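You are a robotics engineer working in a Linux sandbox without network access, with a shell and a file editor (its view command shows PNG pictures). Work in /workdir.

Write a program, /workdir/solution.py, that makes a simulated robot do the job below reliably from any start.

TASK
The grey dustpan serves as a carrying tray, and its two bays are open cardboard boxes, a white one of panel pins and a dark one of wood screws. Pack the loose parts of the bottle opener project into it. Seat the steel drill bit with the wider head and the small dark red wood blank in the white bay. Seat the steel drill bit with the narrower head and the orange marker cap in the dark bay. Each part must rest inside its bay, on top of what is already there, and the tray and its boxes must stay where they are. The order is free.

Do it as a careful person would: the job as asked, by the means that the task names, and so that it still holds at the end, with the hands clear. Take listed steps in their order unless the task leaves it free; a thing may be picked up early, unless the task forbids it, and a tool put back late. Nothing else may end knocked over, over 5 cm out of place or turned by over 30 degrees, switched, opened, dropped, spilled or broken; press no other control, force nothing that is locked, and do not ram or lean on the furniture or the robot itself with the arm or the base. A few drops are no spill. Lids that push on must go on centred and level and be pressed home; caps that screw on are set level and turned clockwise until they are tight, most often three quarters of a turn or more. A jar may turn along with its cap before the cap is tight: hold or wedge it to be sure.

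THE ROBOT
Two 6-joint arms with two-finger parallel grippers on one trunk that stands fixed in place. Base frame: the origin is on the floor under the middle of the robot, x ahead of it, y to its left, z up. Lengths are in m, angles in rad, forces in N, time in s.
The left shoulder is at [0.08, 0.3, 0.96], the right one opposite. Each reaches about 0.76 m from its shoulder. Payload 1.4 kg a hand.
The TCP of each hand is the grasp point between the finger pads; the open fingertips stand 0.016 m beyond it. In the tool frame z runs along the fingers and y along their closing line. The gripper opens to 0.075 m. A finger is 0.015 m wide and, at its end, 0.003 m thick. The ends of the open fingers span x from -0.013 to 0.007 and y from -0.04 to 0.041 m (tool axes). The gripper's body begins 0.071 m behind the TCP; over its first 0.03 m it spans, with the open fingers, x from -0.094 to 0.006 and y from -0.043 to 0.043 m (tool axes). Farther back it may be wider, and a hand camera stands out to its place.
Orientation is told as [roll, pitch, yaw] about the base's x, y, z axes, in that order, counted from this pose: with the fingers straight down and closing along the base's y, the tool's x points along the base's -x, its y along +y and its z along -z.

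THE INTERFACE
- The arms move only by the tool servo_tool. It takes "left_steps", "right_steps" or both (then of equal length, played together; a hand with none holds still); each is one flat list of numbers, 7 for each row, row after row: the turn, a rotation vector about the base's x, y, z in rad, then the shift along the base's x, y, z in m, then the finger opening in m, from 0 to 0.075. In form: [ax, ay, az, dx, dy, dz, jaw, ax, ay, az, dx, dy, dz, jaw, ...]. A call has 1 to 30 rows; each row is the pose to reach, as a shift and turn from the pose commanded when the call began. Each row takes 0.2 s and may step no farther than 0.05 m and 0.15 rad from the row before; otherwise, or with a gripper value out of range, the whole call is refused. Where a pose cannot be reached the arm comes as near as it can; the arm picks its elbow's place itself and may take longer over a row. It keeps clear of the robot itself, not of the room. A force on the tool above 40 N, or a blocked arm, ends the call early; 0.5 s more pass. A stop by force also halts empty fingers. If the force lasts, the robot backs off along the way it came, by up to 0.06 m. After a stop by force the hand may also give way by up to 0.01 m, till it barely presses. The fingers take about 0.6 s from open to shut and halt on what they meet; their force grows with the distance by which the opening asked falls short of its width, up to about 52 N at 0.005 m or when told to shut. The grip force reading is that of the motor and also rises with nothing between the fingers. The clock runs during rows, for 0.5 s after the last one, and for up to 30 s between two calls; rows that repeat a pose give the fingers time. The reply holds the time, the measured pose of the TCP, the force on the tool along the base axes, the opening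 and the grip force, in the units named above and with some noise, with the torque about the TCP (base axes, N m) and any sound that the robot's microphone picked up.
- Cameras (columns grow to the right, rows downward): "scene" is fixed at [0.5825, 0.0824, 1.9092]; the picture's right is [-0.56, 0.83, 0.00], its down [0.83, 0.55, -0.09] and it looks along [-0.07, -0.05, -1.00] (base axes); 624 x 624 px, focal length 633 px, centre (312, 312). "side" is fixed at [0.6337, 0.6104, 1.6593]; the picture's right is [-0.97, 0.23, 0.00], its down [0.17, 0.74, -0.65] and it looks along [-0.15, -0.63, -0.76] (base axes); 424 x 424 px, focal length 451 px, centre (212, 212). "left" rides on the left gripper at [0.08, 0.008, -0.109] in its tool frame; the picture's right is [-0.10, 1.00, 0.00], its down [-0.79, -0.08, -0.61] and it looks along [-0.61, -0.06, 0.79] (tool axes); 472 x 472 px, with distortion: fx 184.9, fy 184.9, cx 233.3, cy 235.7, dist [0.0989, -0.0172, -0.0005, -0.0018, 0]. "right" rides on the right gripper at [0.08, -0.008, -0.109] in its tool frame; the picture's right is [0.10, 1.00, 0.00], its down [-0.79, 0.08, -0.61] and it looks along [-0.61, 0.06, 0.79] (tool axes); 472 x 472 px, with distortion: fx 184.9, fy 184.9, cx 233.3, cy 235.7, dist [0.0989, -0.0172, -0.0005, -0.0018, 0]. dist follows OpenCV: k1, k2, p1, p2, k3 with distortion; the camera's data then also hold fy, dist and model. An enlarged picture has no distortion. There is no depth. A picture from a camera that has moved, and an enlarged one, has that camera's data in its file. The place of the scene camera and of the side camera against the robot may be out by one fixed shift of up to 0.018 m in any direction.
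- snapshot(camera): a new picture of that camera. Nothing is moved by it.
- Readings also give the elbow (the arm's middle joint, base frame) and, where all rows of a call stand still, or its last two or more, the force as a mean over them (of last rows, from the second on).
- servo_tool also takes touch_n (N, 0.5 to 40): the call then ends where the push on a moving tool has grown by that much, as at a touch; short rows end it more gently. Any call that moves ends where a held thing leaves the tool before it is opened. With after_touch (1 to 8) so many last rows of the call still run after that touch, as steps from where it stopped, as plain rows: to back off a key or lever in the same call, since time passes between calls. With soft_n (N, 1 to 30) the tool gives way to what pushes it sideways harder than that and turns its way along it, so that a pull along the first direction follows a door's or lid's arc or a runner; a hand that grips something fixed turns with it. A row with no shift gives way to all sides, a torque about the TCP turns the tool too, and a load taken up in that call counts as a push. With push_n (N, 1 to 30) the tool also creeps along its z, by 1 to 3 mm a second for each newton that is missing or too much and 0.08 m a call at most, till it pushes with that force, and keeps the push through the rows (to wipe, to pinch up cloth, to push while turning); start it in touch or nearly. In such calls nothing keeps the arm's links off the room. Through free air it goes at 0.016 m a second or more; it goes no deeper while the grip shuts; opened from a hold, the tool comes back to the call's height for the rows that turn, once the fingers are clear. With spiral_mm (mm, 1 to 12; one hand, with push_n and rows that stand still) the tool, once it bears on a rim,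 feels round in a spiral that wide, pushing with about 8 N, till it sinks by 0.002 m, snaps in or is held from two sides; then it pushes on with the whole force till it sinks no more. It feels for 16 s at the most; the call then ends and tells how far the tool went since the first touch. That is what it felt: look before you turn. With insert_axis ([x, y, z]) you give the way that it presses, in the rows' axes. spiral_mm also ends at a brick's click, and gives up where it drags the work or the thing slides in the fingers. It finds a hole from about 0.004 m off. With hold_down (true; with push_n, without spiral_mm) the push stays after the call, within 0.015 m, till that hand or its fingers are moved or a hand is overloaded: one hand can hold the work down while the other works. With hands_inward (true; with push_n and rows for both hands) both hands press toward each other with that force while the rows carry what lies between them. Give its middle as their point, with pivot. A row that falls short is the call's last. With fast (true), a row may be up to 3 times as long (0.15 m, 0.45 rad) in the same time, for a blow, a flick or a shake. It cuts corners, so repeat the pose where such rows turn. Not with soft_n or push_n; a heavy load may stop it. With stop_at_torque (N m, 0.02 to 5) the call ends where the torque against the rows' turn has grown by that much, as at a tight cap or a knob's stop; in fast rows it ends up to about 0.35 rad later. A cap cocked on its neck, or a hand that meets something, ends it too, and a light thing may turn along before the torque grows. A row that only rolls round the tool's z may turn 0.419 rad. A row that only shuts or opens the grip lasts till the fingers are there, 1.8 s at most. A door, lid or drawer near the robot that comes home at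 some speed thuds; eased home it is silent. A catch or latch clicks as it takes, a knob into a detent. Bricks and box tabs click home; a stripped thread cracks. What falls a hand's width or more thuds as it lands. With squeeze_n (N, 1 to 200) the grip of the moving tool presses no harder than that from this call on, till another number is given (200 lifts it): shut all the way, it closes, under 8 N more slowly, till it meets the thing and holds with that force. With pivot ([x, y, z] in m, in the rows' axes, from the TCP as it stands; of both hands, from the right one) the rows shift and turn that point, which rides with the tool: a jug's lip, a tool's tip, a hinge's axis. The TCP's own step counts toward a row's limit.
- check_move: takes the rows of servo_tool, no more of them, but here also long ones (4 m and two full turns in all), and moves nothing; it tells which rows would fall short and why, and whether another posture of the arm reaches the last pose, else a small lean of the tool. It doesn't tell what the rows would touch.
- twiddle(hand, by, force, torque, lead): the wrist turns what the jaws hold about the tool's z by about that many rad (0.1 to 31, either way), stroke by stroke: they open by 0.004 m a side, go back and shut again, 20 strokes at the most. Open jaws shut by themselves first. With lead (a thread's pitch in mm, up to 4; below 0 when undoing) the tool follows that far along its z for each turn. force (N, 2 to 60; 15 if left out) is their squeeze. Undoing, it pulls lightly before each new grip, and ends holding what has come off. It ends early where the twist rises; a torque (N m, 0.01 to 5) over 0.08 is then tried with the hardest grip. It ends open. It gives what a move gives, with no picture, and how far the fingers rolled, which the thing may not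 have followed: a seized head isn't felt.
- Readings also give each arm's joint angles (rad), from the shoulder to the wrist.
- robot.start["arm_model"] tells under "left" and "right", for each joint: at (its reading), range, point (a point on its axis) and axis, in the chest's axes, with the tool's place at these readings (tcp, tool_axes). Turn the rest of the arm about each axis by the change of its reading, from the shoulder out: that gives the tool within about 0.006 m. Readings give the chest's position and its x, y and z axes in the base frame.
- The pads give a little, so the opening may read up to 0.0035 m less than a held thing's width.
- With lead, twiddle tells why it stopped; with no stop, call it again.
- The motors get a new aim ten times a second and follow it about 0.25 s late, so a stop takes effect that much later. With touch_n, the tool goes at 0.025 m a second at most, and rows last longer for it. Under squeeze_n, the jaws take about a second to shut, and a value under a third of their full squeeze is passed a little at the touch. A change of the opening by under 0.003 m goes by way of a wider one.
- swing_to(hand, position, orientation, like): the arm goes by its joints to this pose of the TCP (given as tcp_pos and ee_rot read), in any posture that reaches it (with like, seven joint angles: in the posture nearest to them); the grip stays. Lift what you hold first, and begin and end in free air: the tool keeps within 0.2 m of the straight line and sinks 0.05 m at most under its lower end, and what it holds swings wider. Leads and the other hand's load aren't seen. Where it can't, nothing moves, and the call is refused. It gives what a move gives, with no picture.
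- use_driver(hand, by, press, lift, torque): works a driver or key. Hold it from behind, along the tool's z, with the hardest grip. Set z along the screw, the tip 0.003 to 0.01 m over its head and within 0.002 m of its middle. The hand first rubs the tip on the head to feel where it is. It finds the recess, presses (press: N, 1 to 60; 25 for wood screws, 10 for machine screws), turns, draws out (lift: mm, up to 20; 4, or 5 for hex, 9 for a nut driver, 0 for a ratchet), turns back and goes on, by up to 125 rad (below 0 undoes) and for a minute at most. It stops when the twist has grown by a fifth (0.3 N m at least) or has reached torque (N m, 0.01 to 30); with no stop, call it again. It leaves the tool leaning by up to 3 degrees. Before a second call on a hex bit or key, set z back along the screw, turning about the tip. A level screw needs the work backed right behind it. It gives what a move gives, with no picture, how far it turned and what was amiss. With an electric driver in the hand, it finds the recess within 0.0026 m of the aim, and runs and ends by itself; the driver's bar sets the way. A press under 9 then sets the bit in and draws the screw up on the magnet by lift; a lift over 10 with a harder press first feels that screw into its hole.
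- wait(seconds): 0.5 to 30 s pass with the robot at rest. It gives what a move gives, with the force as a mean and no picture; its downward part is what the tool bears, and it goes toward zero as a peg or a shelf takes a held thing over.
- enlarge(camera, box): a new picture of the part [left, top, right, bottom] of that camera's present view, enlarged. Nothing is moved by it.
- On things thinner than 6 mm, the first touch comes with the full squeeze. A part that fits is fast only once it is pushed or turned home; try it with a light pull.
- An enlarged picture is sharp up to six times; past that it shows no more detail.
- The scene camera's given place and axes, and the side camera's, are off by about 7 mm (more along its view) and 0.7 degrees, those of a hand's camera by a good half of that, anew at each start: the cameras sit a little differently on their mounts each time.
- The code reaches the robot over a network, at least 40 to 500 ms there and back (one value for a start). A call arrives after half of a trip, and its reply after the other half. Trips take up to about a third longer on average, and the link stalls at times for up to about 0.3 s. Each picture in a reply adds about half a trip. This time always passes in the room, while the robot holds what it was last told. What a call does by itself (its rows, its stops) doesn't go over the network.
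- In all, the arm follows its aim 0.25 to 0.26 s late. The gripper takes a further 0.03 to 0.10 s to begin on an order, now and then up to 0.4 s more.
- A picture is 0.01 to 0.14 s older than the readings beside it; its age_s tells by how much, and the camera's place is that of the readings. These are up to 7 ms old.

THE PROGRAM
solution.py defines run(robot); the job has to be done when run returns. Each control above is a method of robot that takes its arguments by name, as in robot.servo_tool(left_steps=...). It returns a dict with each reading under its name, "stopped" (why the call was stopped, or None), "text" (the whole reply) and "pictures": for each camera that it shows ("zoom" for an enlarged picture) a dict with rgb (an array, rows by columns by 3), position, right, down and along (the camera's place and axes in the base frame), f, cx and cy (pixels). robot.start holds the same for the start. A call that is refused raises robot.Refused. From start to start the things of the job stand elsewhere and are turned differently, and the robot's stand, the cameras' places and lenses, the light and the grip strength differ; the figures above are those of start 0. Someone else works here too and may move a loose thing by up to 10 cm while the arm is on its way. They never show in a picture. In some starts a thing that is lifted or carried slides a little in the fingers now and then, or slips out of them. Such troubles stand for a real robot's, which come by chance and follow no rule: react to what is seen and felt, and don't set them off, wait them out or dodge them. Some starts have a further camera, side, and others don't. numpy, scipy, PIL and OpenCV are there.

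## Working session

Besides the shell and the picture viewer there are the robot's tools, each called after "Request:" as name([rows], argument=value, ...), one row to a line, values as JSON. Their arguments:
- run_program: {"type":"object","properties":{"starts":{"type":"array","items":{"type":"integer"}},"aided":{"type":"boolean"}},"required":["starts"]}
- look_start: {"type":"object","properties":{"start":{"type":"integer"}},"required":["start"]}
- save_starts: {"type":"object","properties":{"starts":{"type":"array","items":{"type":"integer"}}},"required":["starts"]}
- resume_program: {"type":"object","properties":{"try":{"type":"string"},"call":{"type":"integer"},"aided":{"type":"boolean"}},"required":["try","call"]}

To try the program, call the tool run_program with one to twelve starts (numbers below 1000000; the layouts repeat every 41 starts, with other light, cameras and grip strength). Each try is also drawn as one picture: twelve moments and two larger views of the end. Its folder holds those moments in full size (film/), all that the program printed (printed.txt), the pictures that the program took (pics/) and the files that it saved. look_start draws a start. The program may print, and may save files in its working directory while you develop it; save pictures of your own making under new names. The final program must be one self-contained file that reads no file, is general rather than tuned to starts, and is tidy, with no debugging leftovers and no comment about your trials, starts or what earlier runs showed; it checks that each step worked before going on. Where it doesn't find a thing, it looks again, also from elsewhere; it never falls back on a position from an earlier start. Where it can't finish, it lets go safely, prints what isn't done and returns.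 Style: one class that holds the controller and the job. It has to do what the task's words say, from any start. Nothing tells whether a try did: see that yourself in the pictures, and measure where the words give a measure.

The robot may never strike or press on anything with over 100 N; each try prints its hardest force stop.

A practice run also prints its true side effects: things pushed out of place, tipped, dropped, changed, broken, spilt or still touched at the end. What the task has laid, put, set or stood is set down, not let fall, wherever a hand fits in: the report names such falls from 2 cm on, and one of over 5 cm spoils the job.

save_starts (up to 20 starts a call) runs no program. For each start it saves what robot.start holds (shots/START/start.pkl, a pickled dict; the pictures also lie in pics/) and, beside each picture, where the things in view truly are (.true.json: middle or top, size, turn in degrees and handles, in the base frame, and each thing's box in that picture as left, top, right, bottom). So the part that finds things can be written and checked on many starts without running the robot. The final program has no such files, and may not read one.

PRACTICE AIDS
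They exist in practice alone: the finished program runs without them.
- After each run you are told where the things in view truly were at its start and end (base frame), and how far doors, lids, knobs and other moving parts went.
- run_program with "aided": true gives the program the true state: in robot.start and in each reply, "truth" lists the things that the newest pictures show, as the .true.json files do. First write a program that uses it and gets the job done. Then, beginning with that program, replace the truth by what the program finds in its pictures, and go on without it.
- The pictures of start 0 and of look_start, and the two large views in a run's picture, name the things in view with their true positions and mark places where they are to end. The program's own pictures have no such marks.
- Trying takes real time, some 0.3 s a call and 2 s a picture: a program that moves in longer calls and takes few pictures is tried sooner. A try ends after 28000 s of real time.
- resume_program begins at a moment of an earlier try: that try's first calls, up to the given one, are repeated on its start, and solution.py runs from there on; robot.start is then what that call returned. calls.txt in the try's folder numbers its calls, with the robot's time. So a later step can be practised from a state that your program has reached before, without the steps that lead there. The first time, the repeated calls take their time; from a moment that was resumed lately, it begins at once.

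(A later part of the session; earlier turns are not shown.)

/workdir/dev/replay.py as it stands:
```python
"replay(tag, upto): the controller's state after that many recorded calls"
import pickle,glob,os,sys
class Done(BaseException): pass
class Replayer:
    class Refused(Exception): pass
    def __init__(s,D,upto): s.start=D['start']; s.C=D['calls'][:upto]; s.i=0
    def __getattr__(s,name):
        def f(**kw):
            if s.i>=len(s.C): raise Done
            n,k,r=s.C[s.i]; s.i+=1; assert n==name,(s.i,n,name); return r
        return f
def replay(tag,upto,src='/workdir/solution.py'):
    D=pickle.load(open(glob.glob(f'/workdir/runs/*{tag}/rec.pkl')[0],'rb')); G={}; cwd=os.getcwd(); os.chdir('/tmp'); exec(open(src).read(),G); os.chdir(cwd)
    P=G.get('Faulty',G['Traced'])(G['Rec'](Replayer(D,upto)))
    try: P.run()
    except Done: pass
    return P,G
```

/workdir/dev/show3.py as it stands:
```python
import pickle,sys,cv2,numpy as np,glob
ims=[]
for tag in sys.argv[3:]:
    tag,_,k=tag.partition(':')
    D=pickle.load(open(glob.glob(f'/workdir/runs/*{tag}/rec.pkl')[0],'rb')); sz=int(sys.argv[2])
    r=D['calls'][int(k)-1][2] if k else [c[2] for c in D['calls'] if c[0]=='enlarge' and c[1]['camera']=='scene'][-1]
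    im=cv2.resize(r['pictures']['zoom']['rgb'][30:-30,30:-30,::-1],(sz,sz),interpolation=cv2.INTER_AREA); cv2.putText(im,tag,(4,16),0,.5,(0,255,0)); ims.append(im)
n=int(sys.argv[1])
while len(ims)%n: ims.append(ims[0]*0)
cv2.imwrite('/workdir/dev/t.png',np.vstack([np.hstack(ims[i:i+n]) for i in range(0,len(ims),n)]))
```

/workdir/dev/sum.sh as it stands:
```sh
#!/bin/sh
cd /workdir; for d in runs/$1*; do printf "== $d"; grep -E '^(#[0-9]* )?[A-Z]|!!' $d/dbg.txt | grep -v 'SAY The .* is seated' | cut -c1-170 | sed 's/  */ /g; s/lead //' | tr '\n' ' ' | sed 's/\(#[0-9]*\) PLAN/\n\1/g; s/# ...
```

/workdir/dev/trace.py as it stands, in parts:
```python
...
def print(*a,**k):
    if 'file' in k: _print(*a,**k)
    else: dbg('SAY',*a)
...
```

Request:
run_program(starts=[20,21,22,23,24,25,26,27,28])

```text
start 20: the program ran to its end; ended at 922 s after 487 calls; force stops 0; side effects: none; picture: runs/028_start20/film.png
truly, at the start (base frame, m): 35 mm Forstner bit middle [0.588, 0.108, 0.912], turned -90.0 degrees; box of panel pins middle [0.62, -0.05, 0.93], turned -90.0 degrees; red hardwood blank middle [0.576, 0.2, 0.91], turned -56.0 degrees; 20 mm Forstner bit middle [0.633, -0.281, 0.908], turned -90.0 degrees; box of wood screws middle [0.62, -0.163, 0.93], turned -90.0 degrees; orange marker cap middle [0.521, -0.306, 0.906], turned 0.0 degrees; wax tin middle [0.632, 0.35, 0.916], turned -90.0 degrees; wax tin lid middle [0.632, 0.35, 0.931], turned -90.0 degrees; black marker cap middle [0.582, -0.474, 0.907], turned -167.0 degrees; dustpan middle [0.582, -0.101, 0.932], turned 0.0 degrees; black marker middle [0.596, -0.532, 0.906], turned -167.0 degrees; top tool unit drawer middle [0.709, -0.41, 0.779], slid to 0.0 (shut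 0.0, open 0.475); cotton rag middle [0.645, 0.558, 0.901], its own corners [[0.532, 0.647, 0.901], [0.554, 0.451, 0.901], [0.751, 0.472, 0.901], [0.729, 0.668, 0.901]], 100% lying open; left finish cupboard door middle [0.511, 0.409, 0.511], turned to 0.0 degrees (shut 0.0, open 108.0); second tool unit drawer middle [0.709, -0.41, 0.635], slid to 0.0 (shut 0.0, open 0.475); battery charger middle [0.842, -0.32, 0.92], turned -90.0 degrees
truly, at the end (base frame, m): 35 mm Forstner bit middle [0.619, -0.043, 0.919], turned 172.0 degrees; box of panel pins middle [0.617, -0.049, 0.93], turned -90.0 degrees; red hardwood blank middle [0.632, -0.04, 0.927], turned -90.0 degrees; 20 mm Forstner bit middle [0.612, -0.171, 0.914], turned -162.0 degrees; box of wood screws middle [0.62, -0.163, 0.93], turned -90.0 degrees; orange marker cap middle [0.641, -0.159, 0.914], turned -177.0 degrees; black marker cap middle [0.582, -0.474, 0.907], turned -167.0 degrees; wax tin lid middle [0.632, 0.35, 0.931], turned -90.0 degrees; wax tin middle [0.632, 0.35, 0.916], turned -90.0 degrees; black marker middle [0.596, -0.532, 0.906], turned -167.0 degrees; cotton rag middle [0.645, 0.558, 0.901], its own corners [[0.532, 0.647, 0.901], [0.554, 0.451, 0.901], [0.751, 0.472, 0.901], [0.729, 0.668, 0.901]], 100% lying open
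truly, parts that move: top tool unit drawer slides from 0 (shut) to 475 (open) mm: 0 at the start, 0 to 0 on the way, 0 at the end; left finish cupboard door turns from 0 (shut) to 108 (open) degrees: 0 at the start, 0 to 0 on the way, 0 at the end; second tool unit drawer slides from 0 (shut) to 475 (open) mm: 0 at the start, 0 to 0 on the way, 0 at the end; right finish cupboard door turns from 0 (shut) to 108 (open) degrees: 0 at the start, 0 to 0 on the way, 0 at the end

start 21: the program ran to its end; ended at 602 s after 316 calls; force stops 0; side effects: none; picture: runs/028_start21/film.png
truly, at the start (base frame, m): 35 mm Forstner bit middle [0.638, 0.208, 0.912], turned -90.0 degrees; box of panel pins middle [0.67, 0.05, 0.93], turned -90.0 degrees; red hardwood blank middle [0.782, 0.256, 0.91], turned 41.0 degrees; 20 mm Forstner bit middle [0.683, -0.181, 0.908], turned -90.0 degrees; box of wood screws middle [0.67, -0.063, 0.93], turned -90.0 degrees; orange marker cap middle [0.571, -0.206, 0.906], turned 0.0 degrees; black marker cap middle [0.632, -0.374, 0.907], turned -167.0 degrees; black marker middle [0.646, -0.432, 0.906], turned -167.0 degrees; wax tin middle [0.682, 0.45, 0.916], turned -90.0 degrees; wax tin lid middle [0.682, 0.45, 0.931], turned -90.0 degrees; top tool unit drawer middle [0.759, -0.31, 0.779], slid to 0.0 (shut 0.0, open 0.475); dustpan middle [0.632, -0.001, 0.932], turned 0.0 degrees; right finish cupboard door middle [0.561, 0.171, 0.511], turned to 0.0 degrees (shut 0.0, open 108.0); second tool unit drawer middle [0.759, -0.31, 0.635], slid to 0.0 (shut 0.0, open 0.475)
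truly, at the end (base frame, m): 35 mm Forstner bit middle [0.666, 0.06, 0.919], turned 34.0 degrees; box of panel pins middle [0.669, 0.05, 0.93], turned -90.0 degrees; red hardwood blank middle [0.684, 0.071, 0.927], turned -87.0 degrees; 20 mm Forstner bit middle [0.691, -0.061, 0.915], turned 26.0 degrees; box of wood screws middle [0.67, -0.064, 0.93], turned -90.0 degrees; orange marker cap middle [0.658, -0.061, 0.913], turned 178.0 degrees; black marker cap middle [0.632, -0.374, 0.907], turned -167.0 degrees; black marker middle [0.646, -0.432, 0.906], turned -167.0 degrees; wax tin lid middle [0.682, 0.45, 0.931], turned -90.0 degrees; wax tin middle [0.682, 0.45, 0.916], turned -90.0 degrees
truly, parts that move: top tool unit drawer slides from 0 (shut) to 475 (open) mm: 0 at the start, 0 to 0 on the way, 0 at the end; right finish cupboard door turns from 0 (shut) to 108 (open) degrees: 0 at the start, 0 to 0 on the way, 0 at the end; second tool unit drawer slides from 0 (shut) to 475 (open) mm: 0 at the start, 0 to 0 on the way, 0 at the end

start 22: the program ran to its end; ended at 331 s after 227 calls; force stops 0; side effects: none; picture: runs/028_start22/film.png
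truly, at the start (base frame, m): 35 mm Forstner bit middle [0.588, 0.158, 0.912], turned -90.0 degrees; box of panel pins middle [0.62, 0.0, 0.93], turned -90.0 degrees; red hardwood blank middle [0.723, 0.26, 0.91], turned -91.0 degrees; 20 mm Forstner bit middle [0.633, -0.231, 0.908], turned -90.0 degrees; box of wood screws middle [0.62, -0.113, 0.93], turned -90.0 degrees; orange marker cap middle [0.521, -0.256, 0.906], turned 0.0 degrees; black marker cap middle [0.582, -0.424, 0.907], turned -167.0 degrees; wax tin middle [0.632, 0.4, 0.916], turned -90.0 degrees; wax tin lid middle [0.632, 0.4, 0.931], turned -90.0 degrees; black marker middle [0.596, -0.482, 0.906], turned -167.0 degrees; top tool unit drawer middle [0.709, -0.36, 0.779], slid to 0.0 (shut 0.0, open 0.475); dustpan middle [0.582, -0.051, 0.932], turned 0.0 degrees; cotton rag middle [0.645, 0.608, 0.901], its own corners [[0.532, 0.697, 0.901], [0.554, 0.501, 0.901], [0.751, 0.522, 0.901], [0.729, 0.718, 0.901]], 100% lying open; second tool unit drawer middle [0.709, -0.36, 0.635], slid to 0.0 (shut 0.0, open 0.475); left finish cupboard door middle [0.511, 0.459, 0.511], turned to 0.0 degrees (shut 0.0, open 108.0); right finish cupboard door middle [0.511, 0.121, 0.511], turned to 0.0 degrees (shut 0.0, open 108.0)
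truly, at the end (base frame, m): 35 mm Forstner bit middle [0.621, -0.008, 0.919], turned -160.0 degrees; box of panel pins middle [0.621, -0.001, 0.93], turned -90.0 degrees; red hardwood blank middle [0.638, -0.013, 0.923], turned -89.0 degrees; 20 mm Forstner bit middle [0.627, -0.108, 0.915], turned 155.0 degrees; box of wood screws middle [0.62, -0.113, 0.93], turned -90.0 degrees; orange marker cap middle [0.643, -0.11, 0.913], turned 179.0 degrees; black marker cap middle [0.582, -0.424, 0.907], turned -167.0 degrees; black marker middle [0.596, -0.482, 0.906], turned -167.0 degrees; wax tin lid middle [0.632, 0.4, 0.931], turned -90.0 degrees; wax tin middle [0.632, 0.4, 0.916], turned -90.0 degrees; cotton rag middle [0.645, 0.608, 0.901], its own corners [[0.532, 0.697, 0.901], [0.554, 0.501, 0.901], [0.751, 0.522, 0.901], [0.729, 0.718, 0.901]], 100% lying open
truly, parts that move: top tool unit drawer slides from 0 (shut) to 475 (open) mm: 0 at the start, 0 to 0 on the way, 0 at the end; second tool unit drawer slides from 0 (shut) to 475 (open) mm: 0 at the start, 0 to 0 on the way, 0 at the end; left finish cupboard door turns from 0 (shut) to 108 (open) degrees: 0 at the start, 0 to 0 on the way, 0 at the end; right finish cupboard door turns from 0 (shut) to 108 (open) degrees: 0 at the start, 0 to 0 on the way, 0 at the end

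start 23: the program ran to its end; ended at 347 s after 215 calls; force stops 0; side effects: none; picture: runs/028_start23/film.png
truly, at the start (base frame, m): 35 mm Forstner bit middle [0.588, 0.158, 0.912], turned -90.0 degrees; box of panel pins middle [0.62, 0.0, 0.93], turned -90.0 degrees; red hardwood blank middle [0.722, 0.294, 0.91], turned 158.0 degrees; 20 mm Forstner bit middle [0.633, -0.231, 0.908], turned -90.0 degrees; box of wood screws middle [0.62, -0.113, 0.93], turned -90.0 degrees; orange marker cap middle [0.521, -0.256, 0.906], turned 0.0 degrees; black marker cap middle [0.582, -0.424, 0.907], turned -167.0 degrees; wax tin middle [0.632, 0.4, 0.916], turned -90.0 degrees; wax tin lid middle [0.632, 0.4, 0.931], turned -90.0 degrees; black marker middle [0.596, -0.482, 0.906], turned -167.0 degrees; dustpan middle [0.582, -0.051, 0.932], turned 0.0 degrees; top tool unit drawer middle [0.709, -0.36, 0.779], slid to 0.0 (shut 0.0, open 0.475); cotton rag middle [0.645, 0.608, 0.901], its own corners [[0.532, 0.697, 0.901], [0.554, 0.501, 0.901], [0.751, 0.522, 0.901], [0.729, 0.718, 0.901]], 100% lying open; second tool unit drawer middle [0.709, -0.36, 0.635], slid to 0.0 (shut 0.0, open 0.475); left finish cupboard door middle [0.511, 0.459, 0.511], turned to 0.0 degrees (shut 0.0, open 108.0); right finish cupboard door middle [0.511, 0.121, 0.511], turned to 0.0 degrees (shut 0.0, open 108.0)
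truly, at the end (base frame, m): 35 mm Forstner bit middle [0.639, -0.006, 0.919], turned -25.0 degrees; box of panel pins middle [0.622, 0.0, 0.93], turned -91.0 degrees; red hardwood blank middle [0.628, -0.019, 0.928], turned 73.0 degrees; 20 mm Forstner bit middle [0.618, -0.122, 0.915], turned -161.0 degrees; box of wood screws middle [0.621, -0.114, 0.93], turned -91.0 degrees; orange marker cap middle [0.636, -0.11, 0.913], turned -178.0 degrees; black marker cap middle [0.582, -0.424, 0.907], turned -167.0 degrees; black marker middle [0.596, -0.482, 0.906], turned -167.0 degrees; wax tin lid middle [0.632, 0.4, 0.931], turned -90.0 degrees; wax tin middle [0.632, 0.4, 0.916], turned -90.0 degrees; cotton rag middle [0.645, 0.608, 0.901], its own corners [[0.532, 0.697, 0.901], [0.554, 0.501, 0.901], [0.751, 0.522, 0.901], [0.729, 0.718, 0.901]], 100% lying open
truly, parts that move: top tool unit drawer slides from 0 (shut) to 475 (open) mm: 0 at the start, 0 to 0 on the way, 0 at the end; second tool unit drawer slides from 0 (shut) to 475 (open) mm: 0 at the start, 0 to 0 on the way, 0 at the end; left finish cupboard door turns from 0 (shut) to 108 (open) degrees: 0 at the start, 0 to 0 on the way, 0 at the end; right finish cupboard door turns from 0 (shut) to 108 (open) degrees: 0 at the start, 0 to 0 on the way, 0 at the end

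start 24: the program ran to its end; ended at 399 s after 235 calls; force stops 0; side effects: none; picture: runs/028_start24/film.png
truly, at the start (base frame, m): 35 mm Forstner bit middle [0.638, 0.208, 0.912], turned -90.0 degrees; box of panel pins middle [0.67, 0.05, 0.93], turned -90.0 degrees; red hardwood blank middle [0.836, 0.277, 0.91], turned 88.0 degrees; 20 mm Forstner bit middle [0.683, -0.181, 0.908], turned -90.0 degrees; box of wood screws middle [0.67, -0.063, 0.93], turned -90.0 degrees; orange marker cap middle [0.571, -0.206, 0.906], turned 0.0 degrees; black marker cap middle [0.632, -0.374, 0.907], turned -167.0 degrees; black marker middle [0.646, -0.432, 0.906], turned -167.0 degrees; wax tin middle [0.682, 0.45, 0.916], turned -90.0 degrees; wax tin lid middle [0.682, 0.45, 0.931], turned -90.0 degrees; top tool unit drawer middle [0.759, -0.31, 0.779], slid to 0.0 (shut 0.0, open 0.475); dustpan middle [0.632, -0.001, 0.932], turned 0.0 degrees; right finish cupboard door middle [0.561, 0.171, 0.511], turned to 0.0 degrees (shut 0.0, open 108.0); second tool unit drawer middle [0.759, -0.31, 0.635], slid to 0.0 (shut 0.0, open 0.475)
truly, at the end (base frame, m): 35 mm Forstner bit middle [0.689, 0.042, 0.919], turned 8.0 degrees; box of panel pins middle [0.67, 0.05, 0.93], turned -90.0 degrees; red hardwood blank middle [0.861, 0.272, 0.91], turned 88.0 degrees; 20 mm Forstner bit middle [0.695, -0.061, 0.915], turned -5.0 degrees; box of wood screws middle [0.67, -0.063, 0.93], turned -90.0 degrees; orange marker cap middle [0.674, -0.056, 0.914], turned 2.0 degrees; black marker cap middle [0.632, -0.374, 0.907], turned -167.0 degrees; black marker middle [0.646, -0.432, 0.906], turned -167.0 degrees; wax tin lid middle [0.682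, 0.45, 0.931], turned -90.0 degrees; wax tin middle [0.682, 0.45, 0.916], turned -90.0 degrees
truly, parts that move: top tool unit drawer slides from 0 (shut) to 475 (open) mm: 0 at the start, 0 to 0 on the way, 0 at the end; right finish cupboard door turns from 0 (shut) to 108 (open) degrees: 0 at the start, 0 to 0 on the way, 0 at the end; second tool unit drawer slides from 0 (shut) to 475 (open) mm: 0 at the start, 0 to 0 on the way, 0 at the end

start 25: the program ran to its end; ended at 428 s after 249 calls; force stops 0; side effects: none; picture: runs/028_start25/film.png
truly, at the start (base frame, m): 35 mm Forstner bit middle [0.588, 0.108, 0.912], turned -90.0 degrees; box of panel pins middle [0.62, -0.05, 0.93], turned -90.0 degrees; red hardwood blank middle [0.62, 0.196, 0.91], turned -87.0 degrees; 20 mm Forstner bit middle [0.633, -0.281, 0.908], turned -90.0 degrees; box of wood screws middle [0.62, -0.163, 0.93], turned -90.0 degrees; orange marker cap middle [0.521, -0.306, 0.906], turned 0.0 degrees; wax tin middle [0.632, 0.35, 0.916], turned -90.0 degrees; wax tin lid middle [0.632, 0.35, 0.931], turned -90.0 degrees; black marker cap middle [0.582, -0.474, 0.907], turned -167.0 degrees; dustpan middle [0.582, -0.101, 0.932], turned 0.0 degrees; black marker middle [0.596, -0.532, 0.906], turned -167.0 degrees; top tool unit drawer middle [0.709, -0.41, 0.779], slid to 0.0 (shut 0.0, open 0.475); cotton rag middle [0.645, 0.558, 0.901], its own corners [[0.532, 0.647, 0.901], [0.554, 0.451, 0.901], [0.751, 0.472, 0.901], [0.729, 0.668, 0.901]], 100% lying open; left finish cupboard door middle [0.511, 0.409, 0.511], turned to 0.0 degrees (shut 0.0, open 108.0); second tool unit drawer middle [0.709, -0.41, 0.635], slid to 0.0 (shut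 0.0, open 0.475); battery charger middle [0.842, -0.32, 0.92], turned -90.0 degrees
truly, at the end (base frame, m): 35 mm Forstner bit middle [0.636, -0.045, 0.919], turned 78.0 degrees; box of panel pins middle [0.621, -0.049, 0.93], turned -90.0 degrees; red hardwood blank middle [0.615, -0.037, 0.918], turned -92.0 degrees; 20 mm Forstner bit middle [0.621, -0.171, 0.914], turned -163.0 degrees; box of wood screws middle [0.62, -0.163, 0.93], turned -90.0 degrees; orange marker cap middle [0.635, -0.158, 0.913], turned 7.0 degrees; black marker cap middle [0.582, -0.474, 0.907], turned -167.0 degrees; wax tin lid middle [0.632, 0.35, 0.931], turned -90.0 degrees; wax tin middle [0.632, 0.35, 0.916], turned -90.0 degrees; black marker middle [0.596, -0.532, 0.906], turned -167.0 degrees; cotton rag middle [0.645, 0.558, 0.901], its own corners [[0.532, 0.647, 0.901], [0.554, 0.451, 0.901], [0.751, 0.472, 0.901], [0.729, 0.668, 0.901]], 100% lying open; dustpan middle [0.582, -0.101, 0.932], turned 0.0 degrees
truly, parts that move: top tool unit drawer slides from 0 (shut) to 475 (open) mm: 0 at the start, 0 to 0 on the way, 0 at the end; left finish cupboard door turns from 0 (shut) to 108 (open) degrees: 0 at the start, 0 to 0 on the way, 0 at the end; second tool unit drawer slides from 0 (shut) to 475 (open) mm: 0 at the start, 0 to 0 on the way, 0 at the end; right finish cupboard door turns from 0 (shut) to 108 (open) degrees: 0 at the start, 0 to 0 on the way, 0 at the end

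start 26: the program ran to its end; ended at 297 s after 207 calls; force stops 0; side effects: none; picture: runs/028_start26/film.png
truly, at the start (base frame, m): 35 mm Forstner bit middle [0.488, 0.158, 0.912], turned -90.0 degrees; box of panel pins middle [0.52, 0.0, 0.93], turned -90.0 degrees; red hardwood blank middle [0.672, 0.183, 0.91], turned 119.0 degrees; 20 mm Forstner bit middle [0.533, -0.231, 0.908], turned -90.0 degrees; box of wood screws middle [0.52, -0.113, 0.93], turned -90.0 degrees; orange marker cap middle [0.421, -0.256, 0.906], turned 0.0 degrees; black marker cap middle [0.482, -0.424, 0.907], turned -167.0 degrees; wax tin middle [0.532, 0.4, 0.916], turned -90.0 degrees; wax tin lid middle [0.532, 0.4, 0.931], turned -90.0 degrees; black marker middle [0.496, -0.482, 0.906], turned -167.0 degrees; top tool unit drawer middle [0.609, -0.36, 0.779], slid to 0.0 (shut 0.0, open 0.475); dustpan middle [0.482, -0.051, 0.932], turned 0.0 degrees; cotton rag middle [0.545, 0.608, 0.901], its own corners [[0.432, 0.697, 0.901], [0.454, 0.501, 0.901], [0.651, 0.522, 0.901], [0.629, 0.718, 0.901]], 100% lying open; second tool unit drawer middle [0.609, -0.36, 0.635], slid to 0.0 (shut 0.0, open 0.475); left finish cupboard door middle [0.411, 0.459, 0.511], turned to 0.0 degrees (shut 0.0, open 108.0); right finish cupboard door middle [0.411, 0.121, 0.511], turned to 0.0 degrees (shut 0.0, open 108.0)
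truly, at the end (base frame, m): 35 mm Forstner bit middle [0.531, -0.009, 0.919], turned -156.0 degrees; box of panel pins middle [0.521, -0.001, 0.93], turned -89.0 degrees; red hardwood blank middle [0.536, 0.005, 0.942], turned 91.0 degrees; 20 mm Forstner bit middle [0.521, -0.12, 0.914], turned -153.0 degrees; box of wood screws middle [0.52, -0.113, 0.93], turned -90.0 degrees; orange marker cap middle [0.499, -0.125, 0.914], turned -169.0 degrees; black marker cap middle [0.482, -0.424, 0.907], turned -167.0 degrees; wax tin lid middle [0.532, 0.4, 0.931], turned -90.0 degrees; black marker middle [0.496, -0.482, 0.906], turned -167.0 degrees; wax tin middle [0.532, 0.4, 0.916], turned -90.0 degrees; cotton rag middle [0.545, 0.608, 0.901], its own corners [[0.432, 0.697, 0.901], [0.454, 0.501, 0.901], [0.651, 0.522, 0.901], [0.629, 0.718, 0.901]], 100% lying open; top tool unit drawer middle [0.609, -0.36, 0.779], slid to 0.0 (shut 0.0, open 0.475); dustpan middle [0.482, -0.051, 0.932], turned 0.0 degrees
truly, parts that move: top tool unit drawer slides from 0 (shut) to 475 (open) mm: 0 at the start, 0 to 0 on the way, 0 at the end; second tool unit drawer slides from 0 (shut) to 475 (open) mm: 0 at the start, 0 to 0 on the way, 0 at the end; left finish cupboard door turns from 0 (shut) to 108 (open) degrees: 0 at the start, 0 to 0 on the way, 0 at the end; right finish cupboard door turns from 0 (shut) to 108 (open) degrees: 0 at the start, 0 to 0 on the way, 0 at the end

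start 27: the program ran to its end; ended at 301 s after 209 calls; force stops 0; side effects: none; picture: runs/028_start27/film.png
truly, at the start (base frame, m): 35 mm Forstner bit middle [0.488, 0.258, 0.912], turned -90.0 degrees; box of panel pins middle [0.52, 0.1, 0.93], turned -90.0 degrees; red hardwood blank middle [0.63, 0.224, 0.91], turned -156.0 degrees; 20 mm Forstner bit middle [0.533, -0.131, 0.908], turned -90.0 degrees; box of wood screws middle [0.52, -0.013, 0.93], turned -90.0 degrees; orange marker cap middle [0.421, -0.156, 0.906], turned 0.0 degrees; black marker cap middle [0.482, -0.324, 0.907], turned -167.0 degrees; black marker middle [0.496, -0.382, 0.906], turned -167.0 degrees; wax tin middle [0.532, 0.5, 0.916], turned -90.0 degrees; wax tin lid middle [0.532, 0.5, 0.931], turned -90.0 degrees; top tool unit drawer middle [0.609, -0.26, 0.779], slid to 0.0 (shut 0.0, open 0.475); dustpan middle [0.482, 0.049, 0.932], turned 0.0 degrees; second tool unit drawer middle [0.609, -0.26, 0.635], slid to 0.0 (shut 0.0, open 0.475); right finish cupboard door middle [0.411, 0.221, 0.511], turned to 0.0 degrees (shut 0.0, open 108.0)
truly, at the end (base frame, m): 35 mm Forstner bit middle [0.534, 0.108, 0.919], turned 10.0 degrees; box of panel pins middle [0.521, 0.1, 0.93], turned -90.0 degrees; red hardwood blank middle [0.518, 0.112, 0.918], turned 91.0 degrees; 20 mm Forstner bit middle [0.518, -0.021, 0.915], turned -159.0 degrees; box of wood screws middle [0.52, -0.013, 0.93], turned -90.0 degrees; orange marker cap middle [0.546, -0.024, 0.913], turned -180.0 degrees; black marker cap middle [0.482, -0.324, 0.907], turned -167.0 degrees; black marker middle [0.496, -0.382, 0.906], turned -167.0 degrees; wax tin lid middle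 [0.532, 0.5, 0.931], turned -90.0 degrees; wax tin middle [0.532, 0.5, 0.916], turned -90.0 degrees; top tool unit drawer middle [0.609, -0.26, 0.779], slid to 0.0 (shut 0.0, open 0.475); dustpan middle [0.482, 0.049, 0.932], turned 0.0 degrees; cotton rag middle [0.545, 0.708, 0.901], its own corners [[0.432, 0.797, 0.901], [0.454, 0.601, 0.901], [0.651, 0.622, 0.901], [0.629, 0.818, 0.901]], 100% lying open
truly, parts that move: top tool unit drawer slides from 0 (shut) to 475 (open) mm: 0 at the start, 0 to 0 on the way, 0 at the end; second tool unit drawer slides from 0 (shut) to 475 (open) mm: 0 at the start, 0 to 0 on the way, 0 at the end; right finish cupboard door turns from 0 (shut) to 108 (open) degrees: 0 at the start, 0 to 0 on the way, 0 at the end

start 28: the program ran to its end; ended at 293 s after 230 calls; force stops 0; side effects: none; picture: runs/028_start28/film.png
truly, at the start (base frame, m): 35 mm Forstner bit middle [0.538, 0.208, 0.912], turned -90.0 degrees; box of panel pins middle [0.57, 0.05, 0.93], turned -90.0 degrees; red hardwood blank middle [0.692, 0.187, 0.91], turned 78.0 degrees; 20 mm Forstner bit middle [0.583, -0.181, 0.908], turned -90.0 degrees; box of wood screws middle [0.57, -0.063, 0.93], turned -90.0 degrees; orange marker cap middle [0.471, -0.206, 0.906], turned 0.0 degrees; black marker cap middle [0.532, -0.374, 0.907], turned -167.0 degrees; black marker middle [0.546, -0.432, 0.906], turned -167.0 degrees; wax tin middle [0.582, 0.45, 0.916], turned -90.0 degrees; wax tin lid middle [0.582, 0.45, 0.931], turned -90.0 degrees; top tool unit drawer middle [0.659, -0.31, 0.779], slid to 0.0 (shut 0.0, open 0.475); dustpan middle [0.532, -0.001, 0.932], turned 0.0 degrees; right finish cupboard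 door middle [0.461, 0.171, 0.511], turned to 0.0 degrees (shut 0.0, open 108.0); second tool unit drawer middle [0.659, -0.31, 0.635], slid to 0.0 (shut 0.0, open 0.475)
truly, at the end (base frame, m): 35 mm Forstner bit middle [0.583, 0.041, 0.919], turned -152.0 degrees; box of panel pins middle [0.571, 0.047, 0.93], turned -90.0 degrees; red hardwood blank middle [0.56, 0.032, 0.918], turned 95.0 degrees; 20 mm Forstner bit middle [0.57, -0.073, 0.915], turned -160.0 degrees; box of wood screws middle [0.571, -0.065, 0.93], turned -90.0 degrees; orange marker cap middle [0.585, -0.055, 0.913], turned 3.0 degrees; black marker cap middle [0.532, -0.374, 0.907], turned -167.0 degrees; black marker middle [0.546, -0.432, 0.906], turned -167.0 degrees; wax tin lid middle [0.582, 0.45, 0.931], turned -90.0 degrees; wax tin middle [0.582, 0.45, 0.916], turned -90.0 degrees; cotton rag middle [0.595, 0.658, 0.901], its own corners [[0.482, 0.747, 0.901], [0.504, 0.551, 0.901], [0.701, 0.572, 0.901], [0.679, 0.768, 0.901]], 100% lying open; top tool unit drawer middle [0.659, -0.31, 0.779], slid to 0.0 (shut 0.0, open 0.475)
truly, parts that move: top tool unit drawer slides from 0 (shut) to 475 (open) mm: 0 at the start, 0 to 0 on the way, 0 at the end; right finish cupboard door turns from 0 (shut) to 108 (open) degrees: 0 at the start, 0 to 0 on the way, 0 at the end; second tool unit drawer slides from 0 (shut) to 475 (open) mm: 0 at the start, 0 to 0 on the way, 0 at the end
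```

```bash
cd /workdir && dev/sum.sh 028 | sed 's/\[[-0-9 ]*\] \[[-0-9 ]*\] \[[-0-9 ]*\]//; s/LETGO *SEATED \[[-0-9 ]*\]/ok/' | cut -c1-260 | head -70
```

```text
== runs/028_start20
#42 wide l w10 3 13 tilt  #42 TURN 10[-32 -11 103][-38 -18 0] LETGO  #75 FOUND wide True [-71 143 913] t99  
#78 wide l w10 2 9 tilt  LETGO  #126 FOUND wide False [4 4 942] t66  
#129 wide r w10 22 18 tilt  #129 TURN None SAY Setback (wide drill bit): the fingers didn't close on it LETGO None None #153 FOUND wide False [4 4 942] t66  
#156 wide r w10 22 18 tilt  #156 TURN None SAY Setback (wide drill bit): the fingers didn't close on it LETGO None None #179 FOUND wide False [4 4 942] t66  
#182 wide r w10 22 18 tilt  #182 TURN None SAY Setback (wide drill bit): the fingers didn't close on it LETGO None None #205 FOUND wide False [4 4 942] t66  
#208 wide r w10 22 18 tilt  #208 TURN None SAY Setback (wide drill bit): the fingers didn't close on it LETGO None None #241 FOUND wide False [4 4 942] t66  
#244 wide r w10 22 17 tilt  #244 TURN None SAY Setback (wide drill bit): the fingers didn't close on it LETGO None None #272 FOUND wide False [4 4 942] t66  
#275 wide r w10 22 17 tilt  #275 TURN None SAY Setback (wide drill bit): the fingers didn't close on it LETGO None None #298 FOUND wide False [4 2 936] t75  
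#301 wide r w10 61 14 tilt  #301 TURN None #314 LEAD [4 -2 20] #315 BLOCKED 4 [15.4] [1 -1 6]  SAY Setback (wide drill bit): the fingers don't get down to it #323 FOUND wide False [4 5 942] t66  
#326 wide r w10 22 17 tilt  #326 TURN None SAY Setback (wide drill bit): the fingers didn't close on it LETGO None None #356 FOUND wide False [4 2 938] t72  
#359 wood l w21 1 19 tilt  #392 LEAD [9 -6 20] #393 BLOCKED 11 [6.3] [1 1 -2]  ok  SEATED [14 8 918]  
#405 narr r w10 1 5 tilt  ok  
#448 mark r w13 0 3 tilt  ok  CPU 159 
== runs/028_start21
#42 wide l w10 4 13 tilt  #42 TURN 11[0 0 -72][-35 0 0] LETGO  #77 FOUND wide True [-74 150 913] t99  
#80 wide l w10 2 10 tilt  ok  
#137 wood l w21 7040 17 tilt  #137 PULL 15 4.0 [-90 5 0] #150 LEAD [5 1 25] #150 BLOCKED 5 [9.4] [5 1 25]  #156 FOUND wood True [43 210 911] t90  
#158 wood l w56 4190 332 tilt  #158 PULL 7 4.0 [-40 2 0] #171 LEAD [7 0 25] #171 BLOCKED 5 [9.7] [7 0 25]  #177 FOUND wood True [6 213 911] t90  
#179 wood l w21 18 13 tilt  ok  
#222 narr r w10 4 10 tilt  ok  
#277 mark r w52 3 4 tilt  ok  CPU 85 
== runs/028_start22
#42 wide l w10 3 12 tilt  ok  
#93 wood l w56 5 10 tilt  SAY Setback (wood blank): it doesn't lie where it was seen 
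#107 wood l w56 5 10 tilt  #133 NO SIGHT l ok  
#144 narr r w10 1 8 tilt  ok  
#189 mark r w13 1 4 tilt  ok  CPU 59 
== runs/028_start23
#43 wide l w10 3 10 tilt  ok  
#94 wood l w21 5 9 tilt  ok  
#131 narr r w10 1 5 tilt  ok  
#178 mark r w13 0 3 tilt  ok  CPU 53 
== runs/028_start24
#42 wide l w10 3 11 tilt  ok  
#88 wood l w56 8199 9 tilt  #88 PULL 116 27.7 [-110 4 0]  !! 92 stopped in row 16 (left hand): the arm was blocked (hand on something outside); the commanded pose is now the measured one {} #97 LEAD [-1 2 27] #98 BLOCKED 6 [14.7] [-1 0 9]  SAY Setback (wood bl
#106 wood l w56 10125 9 tilt  #106 PULL 6013 27.7 [-110 4 0] SAY Setback (wood blank): there is no safe way to take it 
#111 wood l w56 10126 9 tilt  #111 PULL 6015 27.7 [-110 4 0] SAY Setback (wood blank): there is no safe way to take it 
#116 wood l w56 10128 9 tilt  #116 PULL 6015 27.7 [-110 5 0] SAY Setback (wood blank): there is no safe way to take it 
#121 narr r w10 3 9 tilt  ok  
#172 mark r w52 3 4 tilt  #205 NO SIGHT r 0.55 [-3.1 -2.4 1.0] [-0.1 0.3 0.1] ok  
#217 wood l w56 10023 9 tilt  #217 PULL 5902 27.7 [-110 4 0] SAY Setback (wood blank): there is no safe way to take it 
#220 wood l w56 10023 9 tilt  #220 PULL 5902 27.7 [-110 4 0] SAY Setback (wood blank): there is no safe way to take it 
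#223 wood l w56 10024 9 tilt  #223 PULL 5903 27.7 [-110 4 0] SAY Setback (wood blank): there is no safe way to take it 
#226 wood l w56 10025 9 tilt  #226 PULL 5903 27.7 [-110 4 0] SAY Setback (wood blank): there is no safe way to take it 
#229 wood l w56 10023 9 tilt  #229 PULL 5901 27.7 [-110 4 0] SAY Setback (wood blank): there is no safe way to take it 
#232 wood l w56 10024 9 tilt  #232 PULL 5902 27.7 [-110 4 0] SAY Setback (wood blank): there is no safe way to take it SAY The wood blank is NOT known to be seated in the white bay. CPU 81 
== runs/028_start25
#42 wide l w10 3 13 tilt  #42 TURN 9[-16 -8 116][-35 62 0] LETGO  #81 FOUND wide True [-74 227 913] t99  
#84 wide l w10 1 8 tilt  ok  
#130 wood l w56 4 14 tilt  ok  
#167 narr r w10 1 5 tilt  ok  
#212 mark r w13 0 3 tilt  ok  CPU 75 
== runs/028_start26
#42 wide l w10 3 7 tilt  ok  
#85 wood l w56 5 16 tilt  ok  
#126 narr r w10 2 5 tilt  ok  
#168 mark r w13 0 1 tilt  ok  CPU 55 
== runs/028_start27
#42 wide l w10 1 5 tilt  ok  
#87 wood l w21 1 4 tilt  ok  
#126 narr r w10 0 5 tilt  ok  
#174 mark r w13 0 2 tilt  ok  CPU 55 
== runs/028_start28
#43 wide l w10 3 6 tilt  ok  
#91 wood l w56 4 12 tilt  #126 LEAD [10 -2 25] #127 BLOCKED 7 [9.9] [3 0 8]  ok  
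#149 narr r w10 1 5 tilt  ok  
#192 mark r w13 0 2 tilt  ok  CPU 55 
```

```bash
cd /workdir && sed -n '/#88 PLAN/,/#106 PLAN/p' runs/028_start24/dbg.txt | cut -c1-200; echo; sed -n '/#93 PLAN/,/#107 PLAN/p' runs/028_start22/dbg.txt | cut -c1-200; echo; sed -n '/#85 PLAN/,/#126 PLAN/p' runs/028_start26/dbg.txt | cut -c1-200;  echo; sed -n '/#91 PLAN/,/#149 PLAN/p' runs/028_start28/dbg.txt | cut -c1-200; cd dev; python show3.py 3 420 028_start20:124 028_start26:123 028_start28:146 2>&1 | tail -1; sed -n '120,127p' ../runs/028_start20/calls.txt;  sed -n '120,127p' ../runs/028_start26/calls.txt
```

```text
#88 PLAN wood  l w56 8199 9 tilt [56] [-11 -6 0] [-10 -2 -2]
#88 PULL 116 27.7 [-110 4 0]
#89   jaw 75.0 74.5 moved [-1.2 -0.4 -0.5]
#91   sight l 0.85 [-6.6 0.4 -2.9] [-0.0 0.3 -0.1]
#91   fit wood 0.72 [165 227 911] [1.2 -2.2 0.0] [-2.3]
   !! 92 stopped in row 16 (left hand): the arm was blocked (hand on something outside); the commanded pose is now the measured one {}
#97 LEAD [-1 2 27]
#98 BLOCKED 6 [14.7] lead [-1 0 9] 
#99   sight l 0.79 [0.7 -0.9 0.4] [-0.1 0.1 -0.1]
#99   fit wood 0.65 [190 224 911] [25.7 -5.4 0.0] [-7.8]
SAY Setback (wood blank): it doesn't lie where it was seen
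#104   fit wood 0.75 [189 224 911] [25.1 -5.0 0.0] [-0.7]
#104 FOUND wood True [189 224 911] t90 
#105   fit narr 0.69 [12 -118 908] [-0.0 0.0 0.0] [-0.0]
#106   fit mark 0.89 [-100 -145 907] [-0.0 -0.0 0.0] [0.0]
#106 PLAN wood  l w56 10125 9 tilt [56] [-11 -6 -1] [-10 -3 -1]

#93 PLAN wood  l w56 5 10 tilt [52] [-10 -5 -1] [-10 -3 -5]
#94   jaw 75.0 75.0 moved [-1.7 0.2 -0.3]
#96   sight l 0.91 [-1.9 -1.4 -1.2] [-0.3 0.2 -0.1]
#96   fit wood 0.76 [99 254 911] [-2.0 1.0 0.0] [7.2]
#99   steer 2 [2.0] lead [0 3 4] 
#100   sight l 0.87 [-0.5 -0.2 -0.3] [-0.1 0.0 -0.2]
#100   fit wood 0.73 [102 252 911] [2.7 -1.7 0.0] [-14.7]
SAY Setback (wood blank): it doesn't lie where it was seen
#105   fit wood 0.85 [101 253 911] [2.0 -1.1 0.0] [-7.0]
#106   fit narr 0.56 [10 -114 908] [-0.1 0.0 0.0] [0.1]
#107   fit mark 0.85 [-100 -140 907] [0.0 0.0 0.0] [179.9]
#107 PLAN wood  l w56 5 10 tilt [52] [-10 -5 -1] [-10 -3 -5]

#85 PLAN wood  l w56 5 16 tilt [52] [5 -8 -6] [-3 -14 6]
#86   jaw 75.0 74.9 moved [-0.4 -0.3 -0.3]
#88   sight l 0.95 [0.1 -1.1 -1.0] [-0.1 0.6 -0.1]
#88   fit wood 0.64 [141 178 911] [-6.6 -0.1 0.0] [0.7]
#91   steer 2 [0.8] lead [1 1 -4] 
#92   sight l 0.95 [0.1 -0.4 -0.6] [-0.1 0.2 -0.1]
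#92   fit wood 0.76 [146 178 911] [4.6 0.4 0.0] [-0.2]
#93   jaw 72.0 71.8 moved [-1.6 0.0 -2.0]
#99   steer 6 [0.5] lead [0 0 8] 
#100   jaw 0.0 55.1 moved [0.1 -0.4 0.0]
#103   held 0.89 0.0 [0] 
#103   replan 16 [5 -8 -6] [-3 -14 6]
#105   sight l 0.94 [0.4 0.2 -0.7] [-0.1 0.2 0.1]
#106   held 0.85 0.0 [0] 
#112   steer 5 [0.8] lead [0 1 6] 
#113   sight l 0.93 [0.3 -0.4 1.0] [0.1 -0.0 -0.2]
#114   held 0.85 0.0 [0] 
#118   steer 4 [1.5] lead [0 0 4] 
#119   jaw 62.1 61.9 moved [0.0 0.4 1.0]
#120 LETGO  
#124 SEATED wood [11 5 918] 
#125   fit narr 0.64 [11 -113 908] [-0.1 0.0 0.0] [0.0]
#126   fit mark 0.83 [-96 -138 907] [-0.0 0.0 0.0] [0.2]
#126 PLAN narr  r w10 2 5 tilt [36] [-7 -1 -18] [14 -32 -18]

#91 PLAN wood  l w56 4 12 tilt [44] [-11 -7 0] [172 2 3]
#92   jaw 75.0 74.9 moved [-1.1 -0.1 -0.3]
#94   sight l 0.91 [-0.6 1.2 -1.2] [0.1 0.1 -0.0]
#94   fit wood 0.82 [114 138 911] [-0.4 1.9 0.0] [6.3]
#96   steer 1 [0.8] lead [0 2 6] 
#97   sight l 0.91 [-0.2 0.5 0.2] [0.0 0.1 0.1]
#97   fit wood 0.72 [115 138 911] [0.5 0.1 0.0] [-1.1]
#98   jaw 72.0 72.0 moved [-0.6 0.0 -1.4]
#102   steer 4 [1.5] lead [-1 0 6] 
#103   jaw 0.0 55.4 moved [0.3 0.1 0.2]
#106   held 0.99 0.0 [0] 
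#106   replan 13 [-11 -8 0] [173 2 1]
#108   sight l 0.93 [-0.1 0.2 -1.0] [-0.1 0.2 -0.2]
#109   held 1.01 0.0 [0] 
#118   steer 8 [5.3] lead [-4 0 4] 
#119   sight l 0.87 [-1.2 1.5 0.3] [-0.2 -0.1 -1.0]
#120   held 1.01 0.0 [0] 
#126 LEAD [10 -2 25]
#127 BLOCKED 7 [9.9] lead [3 0 8] 
#136   steer 7 [3.8] lead [-3 -1 1] 
#137   sight l 0.88 [2.0 -3.2 -0.7] [0.5 0.3 1.0]
#138   held 1.01 0.0 [0] 
#141   steer 3 [1.2] lead [-3 -1 3] 
#142   jaw 62.4 62.4 moved [0.9 3.0 0.9]
#143 LETGO  
#147 SEATED wood [7 -12 918] 
#148   fit narr 0.65 [10 -115 908] [0.1 -0.1 0.0] [0.1]
#149   fit mark 0.89 [-100 -142 907] [0.0 0.1 0.0] [-0.3]
#149 PLAN narr  r w10 1 5 tilt [24] [-6 -2 -18] [16 -29 -23]
KeyError: 'zoom'
120 242.6 s servo_tool
121 243.2 s snapshot
122 243.9 s enlarge
123 246.6 s enlarge
124 247.6 s enlarge
125 248.5 s enlarge
126 249.5 s enlarge
127 252.4 s enlarge
120 172.3 s servo_tool
121 173.8 s servo_tool
122 178.5 s servo_tool
123 178.7 s snapshot
124 179.0 s enlarge
125 183.7 s enlarge
126 185.4 s enlarge
127 188.4 s servo_tool
```

View /workdir/runs/028_start24/film.png

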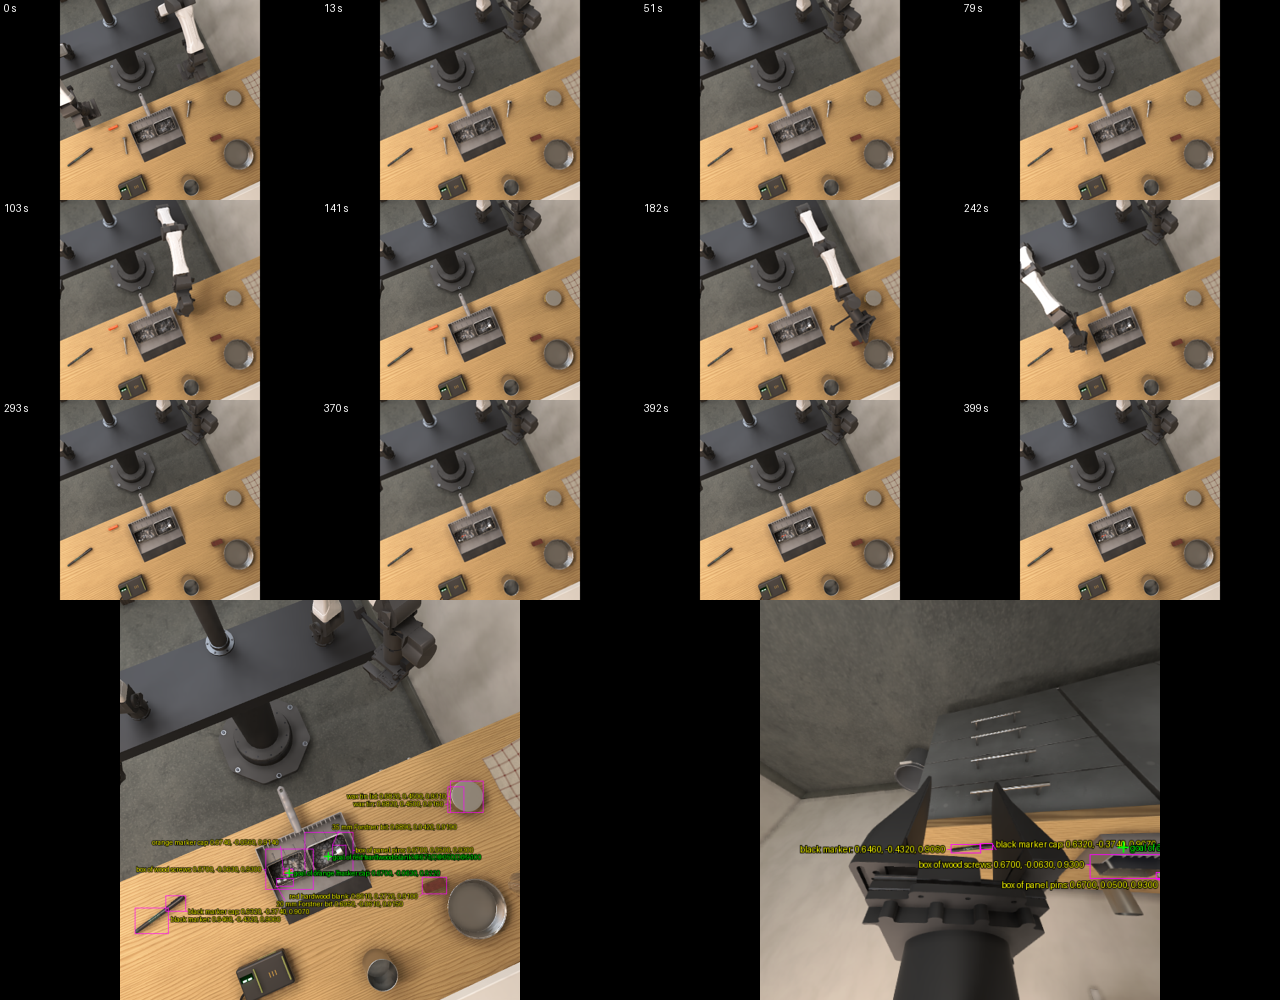

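```bash
cd /workdir/dev && python - <<'E'
from replay import *
D=pickle.load(open('../runs/028_start24/rec.pkl','rb'))
import numpy as np; np.set_printoptions(suppress=True,precision=3,linewidth=200)
for i in (90,92): 
    n,k,r=D['calls'][i-1]; print(i,np.reshape(k['left_steps'],(-1,7))[[len(k['left_steps'])//14,-1]],r['left_tcp_pos'],r['left_joint angles'],r['left_force'])
E
python show3.py 3 420 028_start20:122 028_start26:124 028_start28:146
```

```text
90 [[-0.177 -0.645  0.55   0.343 -0.     0.01   0.075]
 [-0.926 -1.18   0.939  0.55  -0.104 -0.014  0.075]] [0.8294, 0.2785, 0.9983] [0.012, 1.295, 0.0, 0.517, -0.103, 1.758, 1.58] [-16.6, 1.7, 0.1]
92 [[ 0.003  0.246  0.    -0.011  0.    -0.118  0.075]
 [ 0.005  0.402  0.    -0.029  0.001 -0.196  0.075]] [0.8373, 0.28, 0.9851] [0.01, 1.4, 0.0, 0.435, -0.197, 1.758, 1.625] [-8.6, 0.7, 2.9]Traceback (most recent call last):
  File "/workdir/dev/show3.py", line 7, in <module>
    im=cv2.resize(r['pictures']['zoom']['rgb'][30:-30,30:-30,::-1],(sz,sz),interpolation=cv2.INTER_AREA); cv2.putText(im,tag,(4,16),0,.5,(0,255,0)); ims.append(im)
                  ~~~~~~~~~~~~~^^^^^^^^
KeyError: 'zoom'
```

View /workdir/dev/t.png

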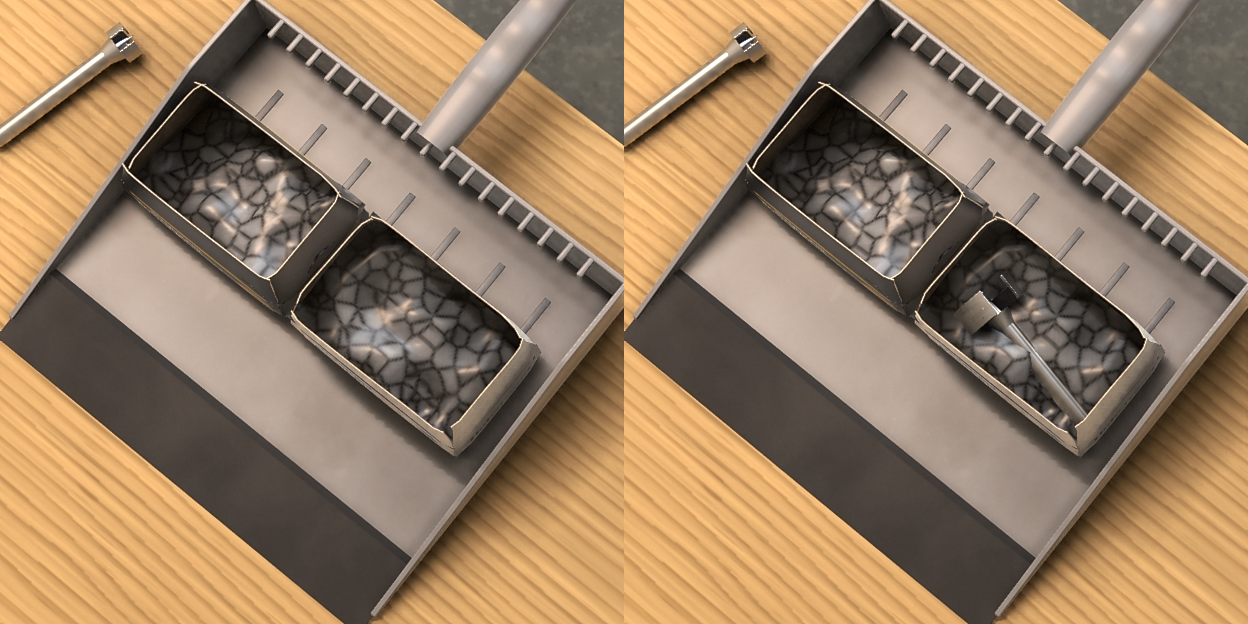

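```bash
cd /workdir/dev && python show3.py 3 420 028_start20:122 028_start26:124 028_start28:147
```

```text
(no output)
```

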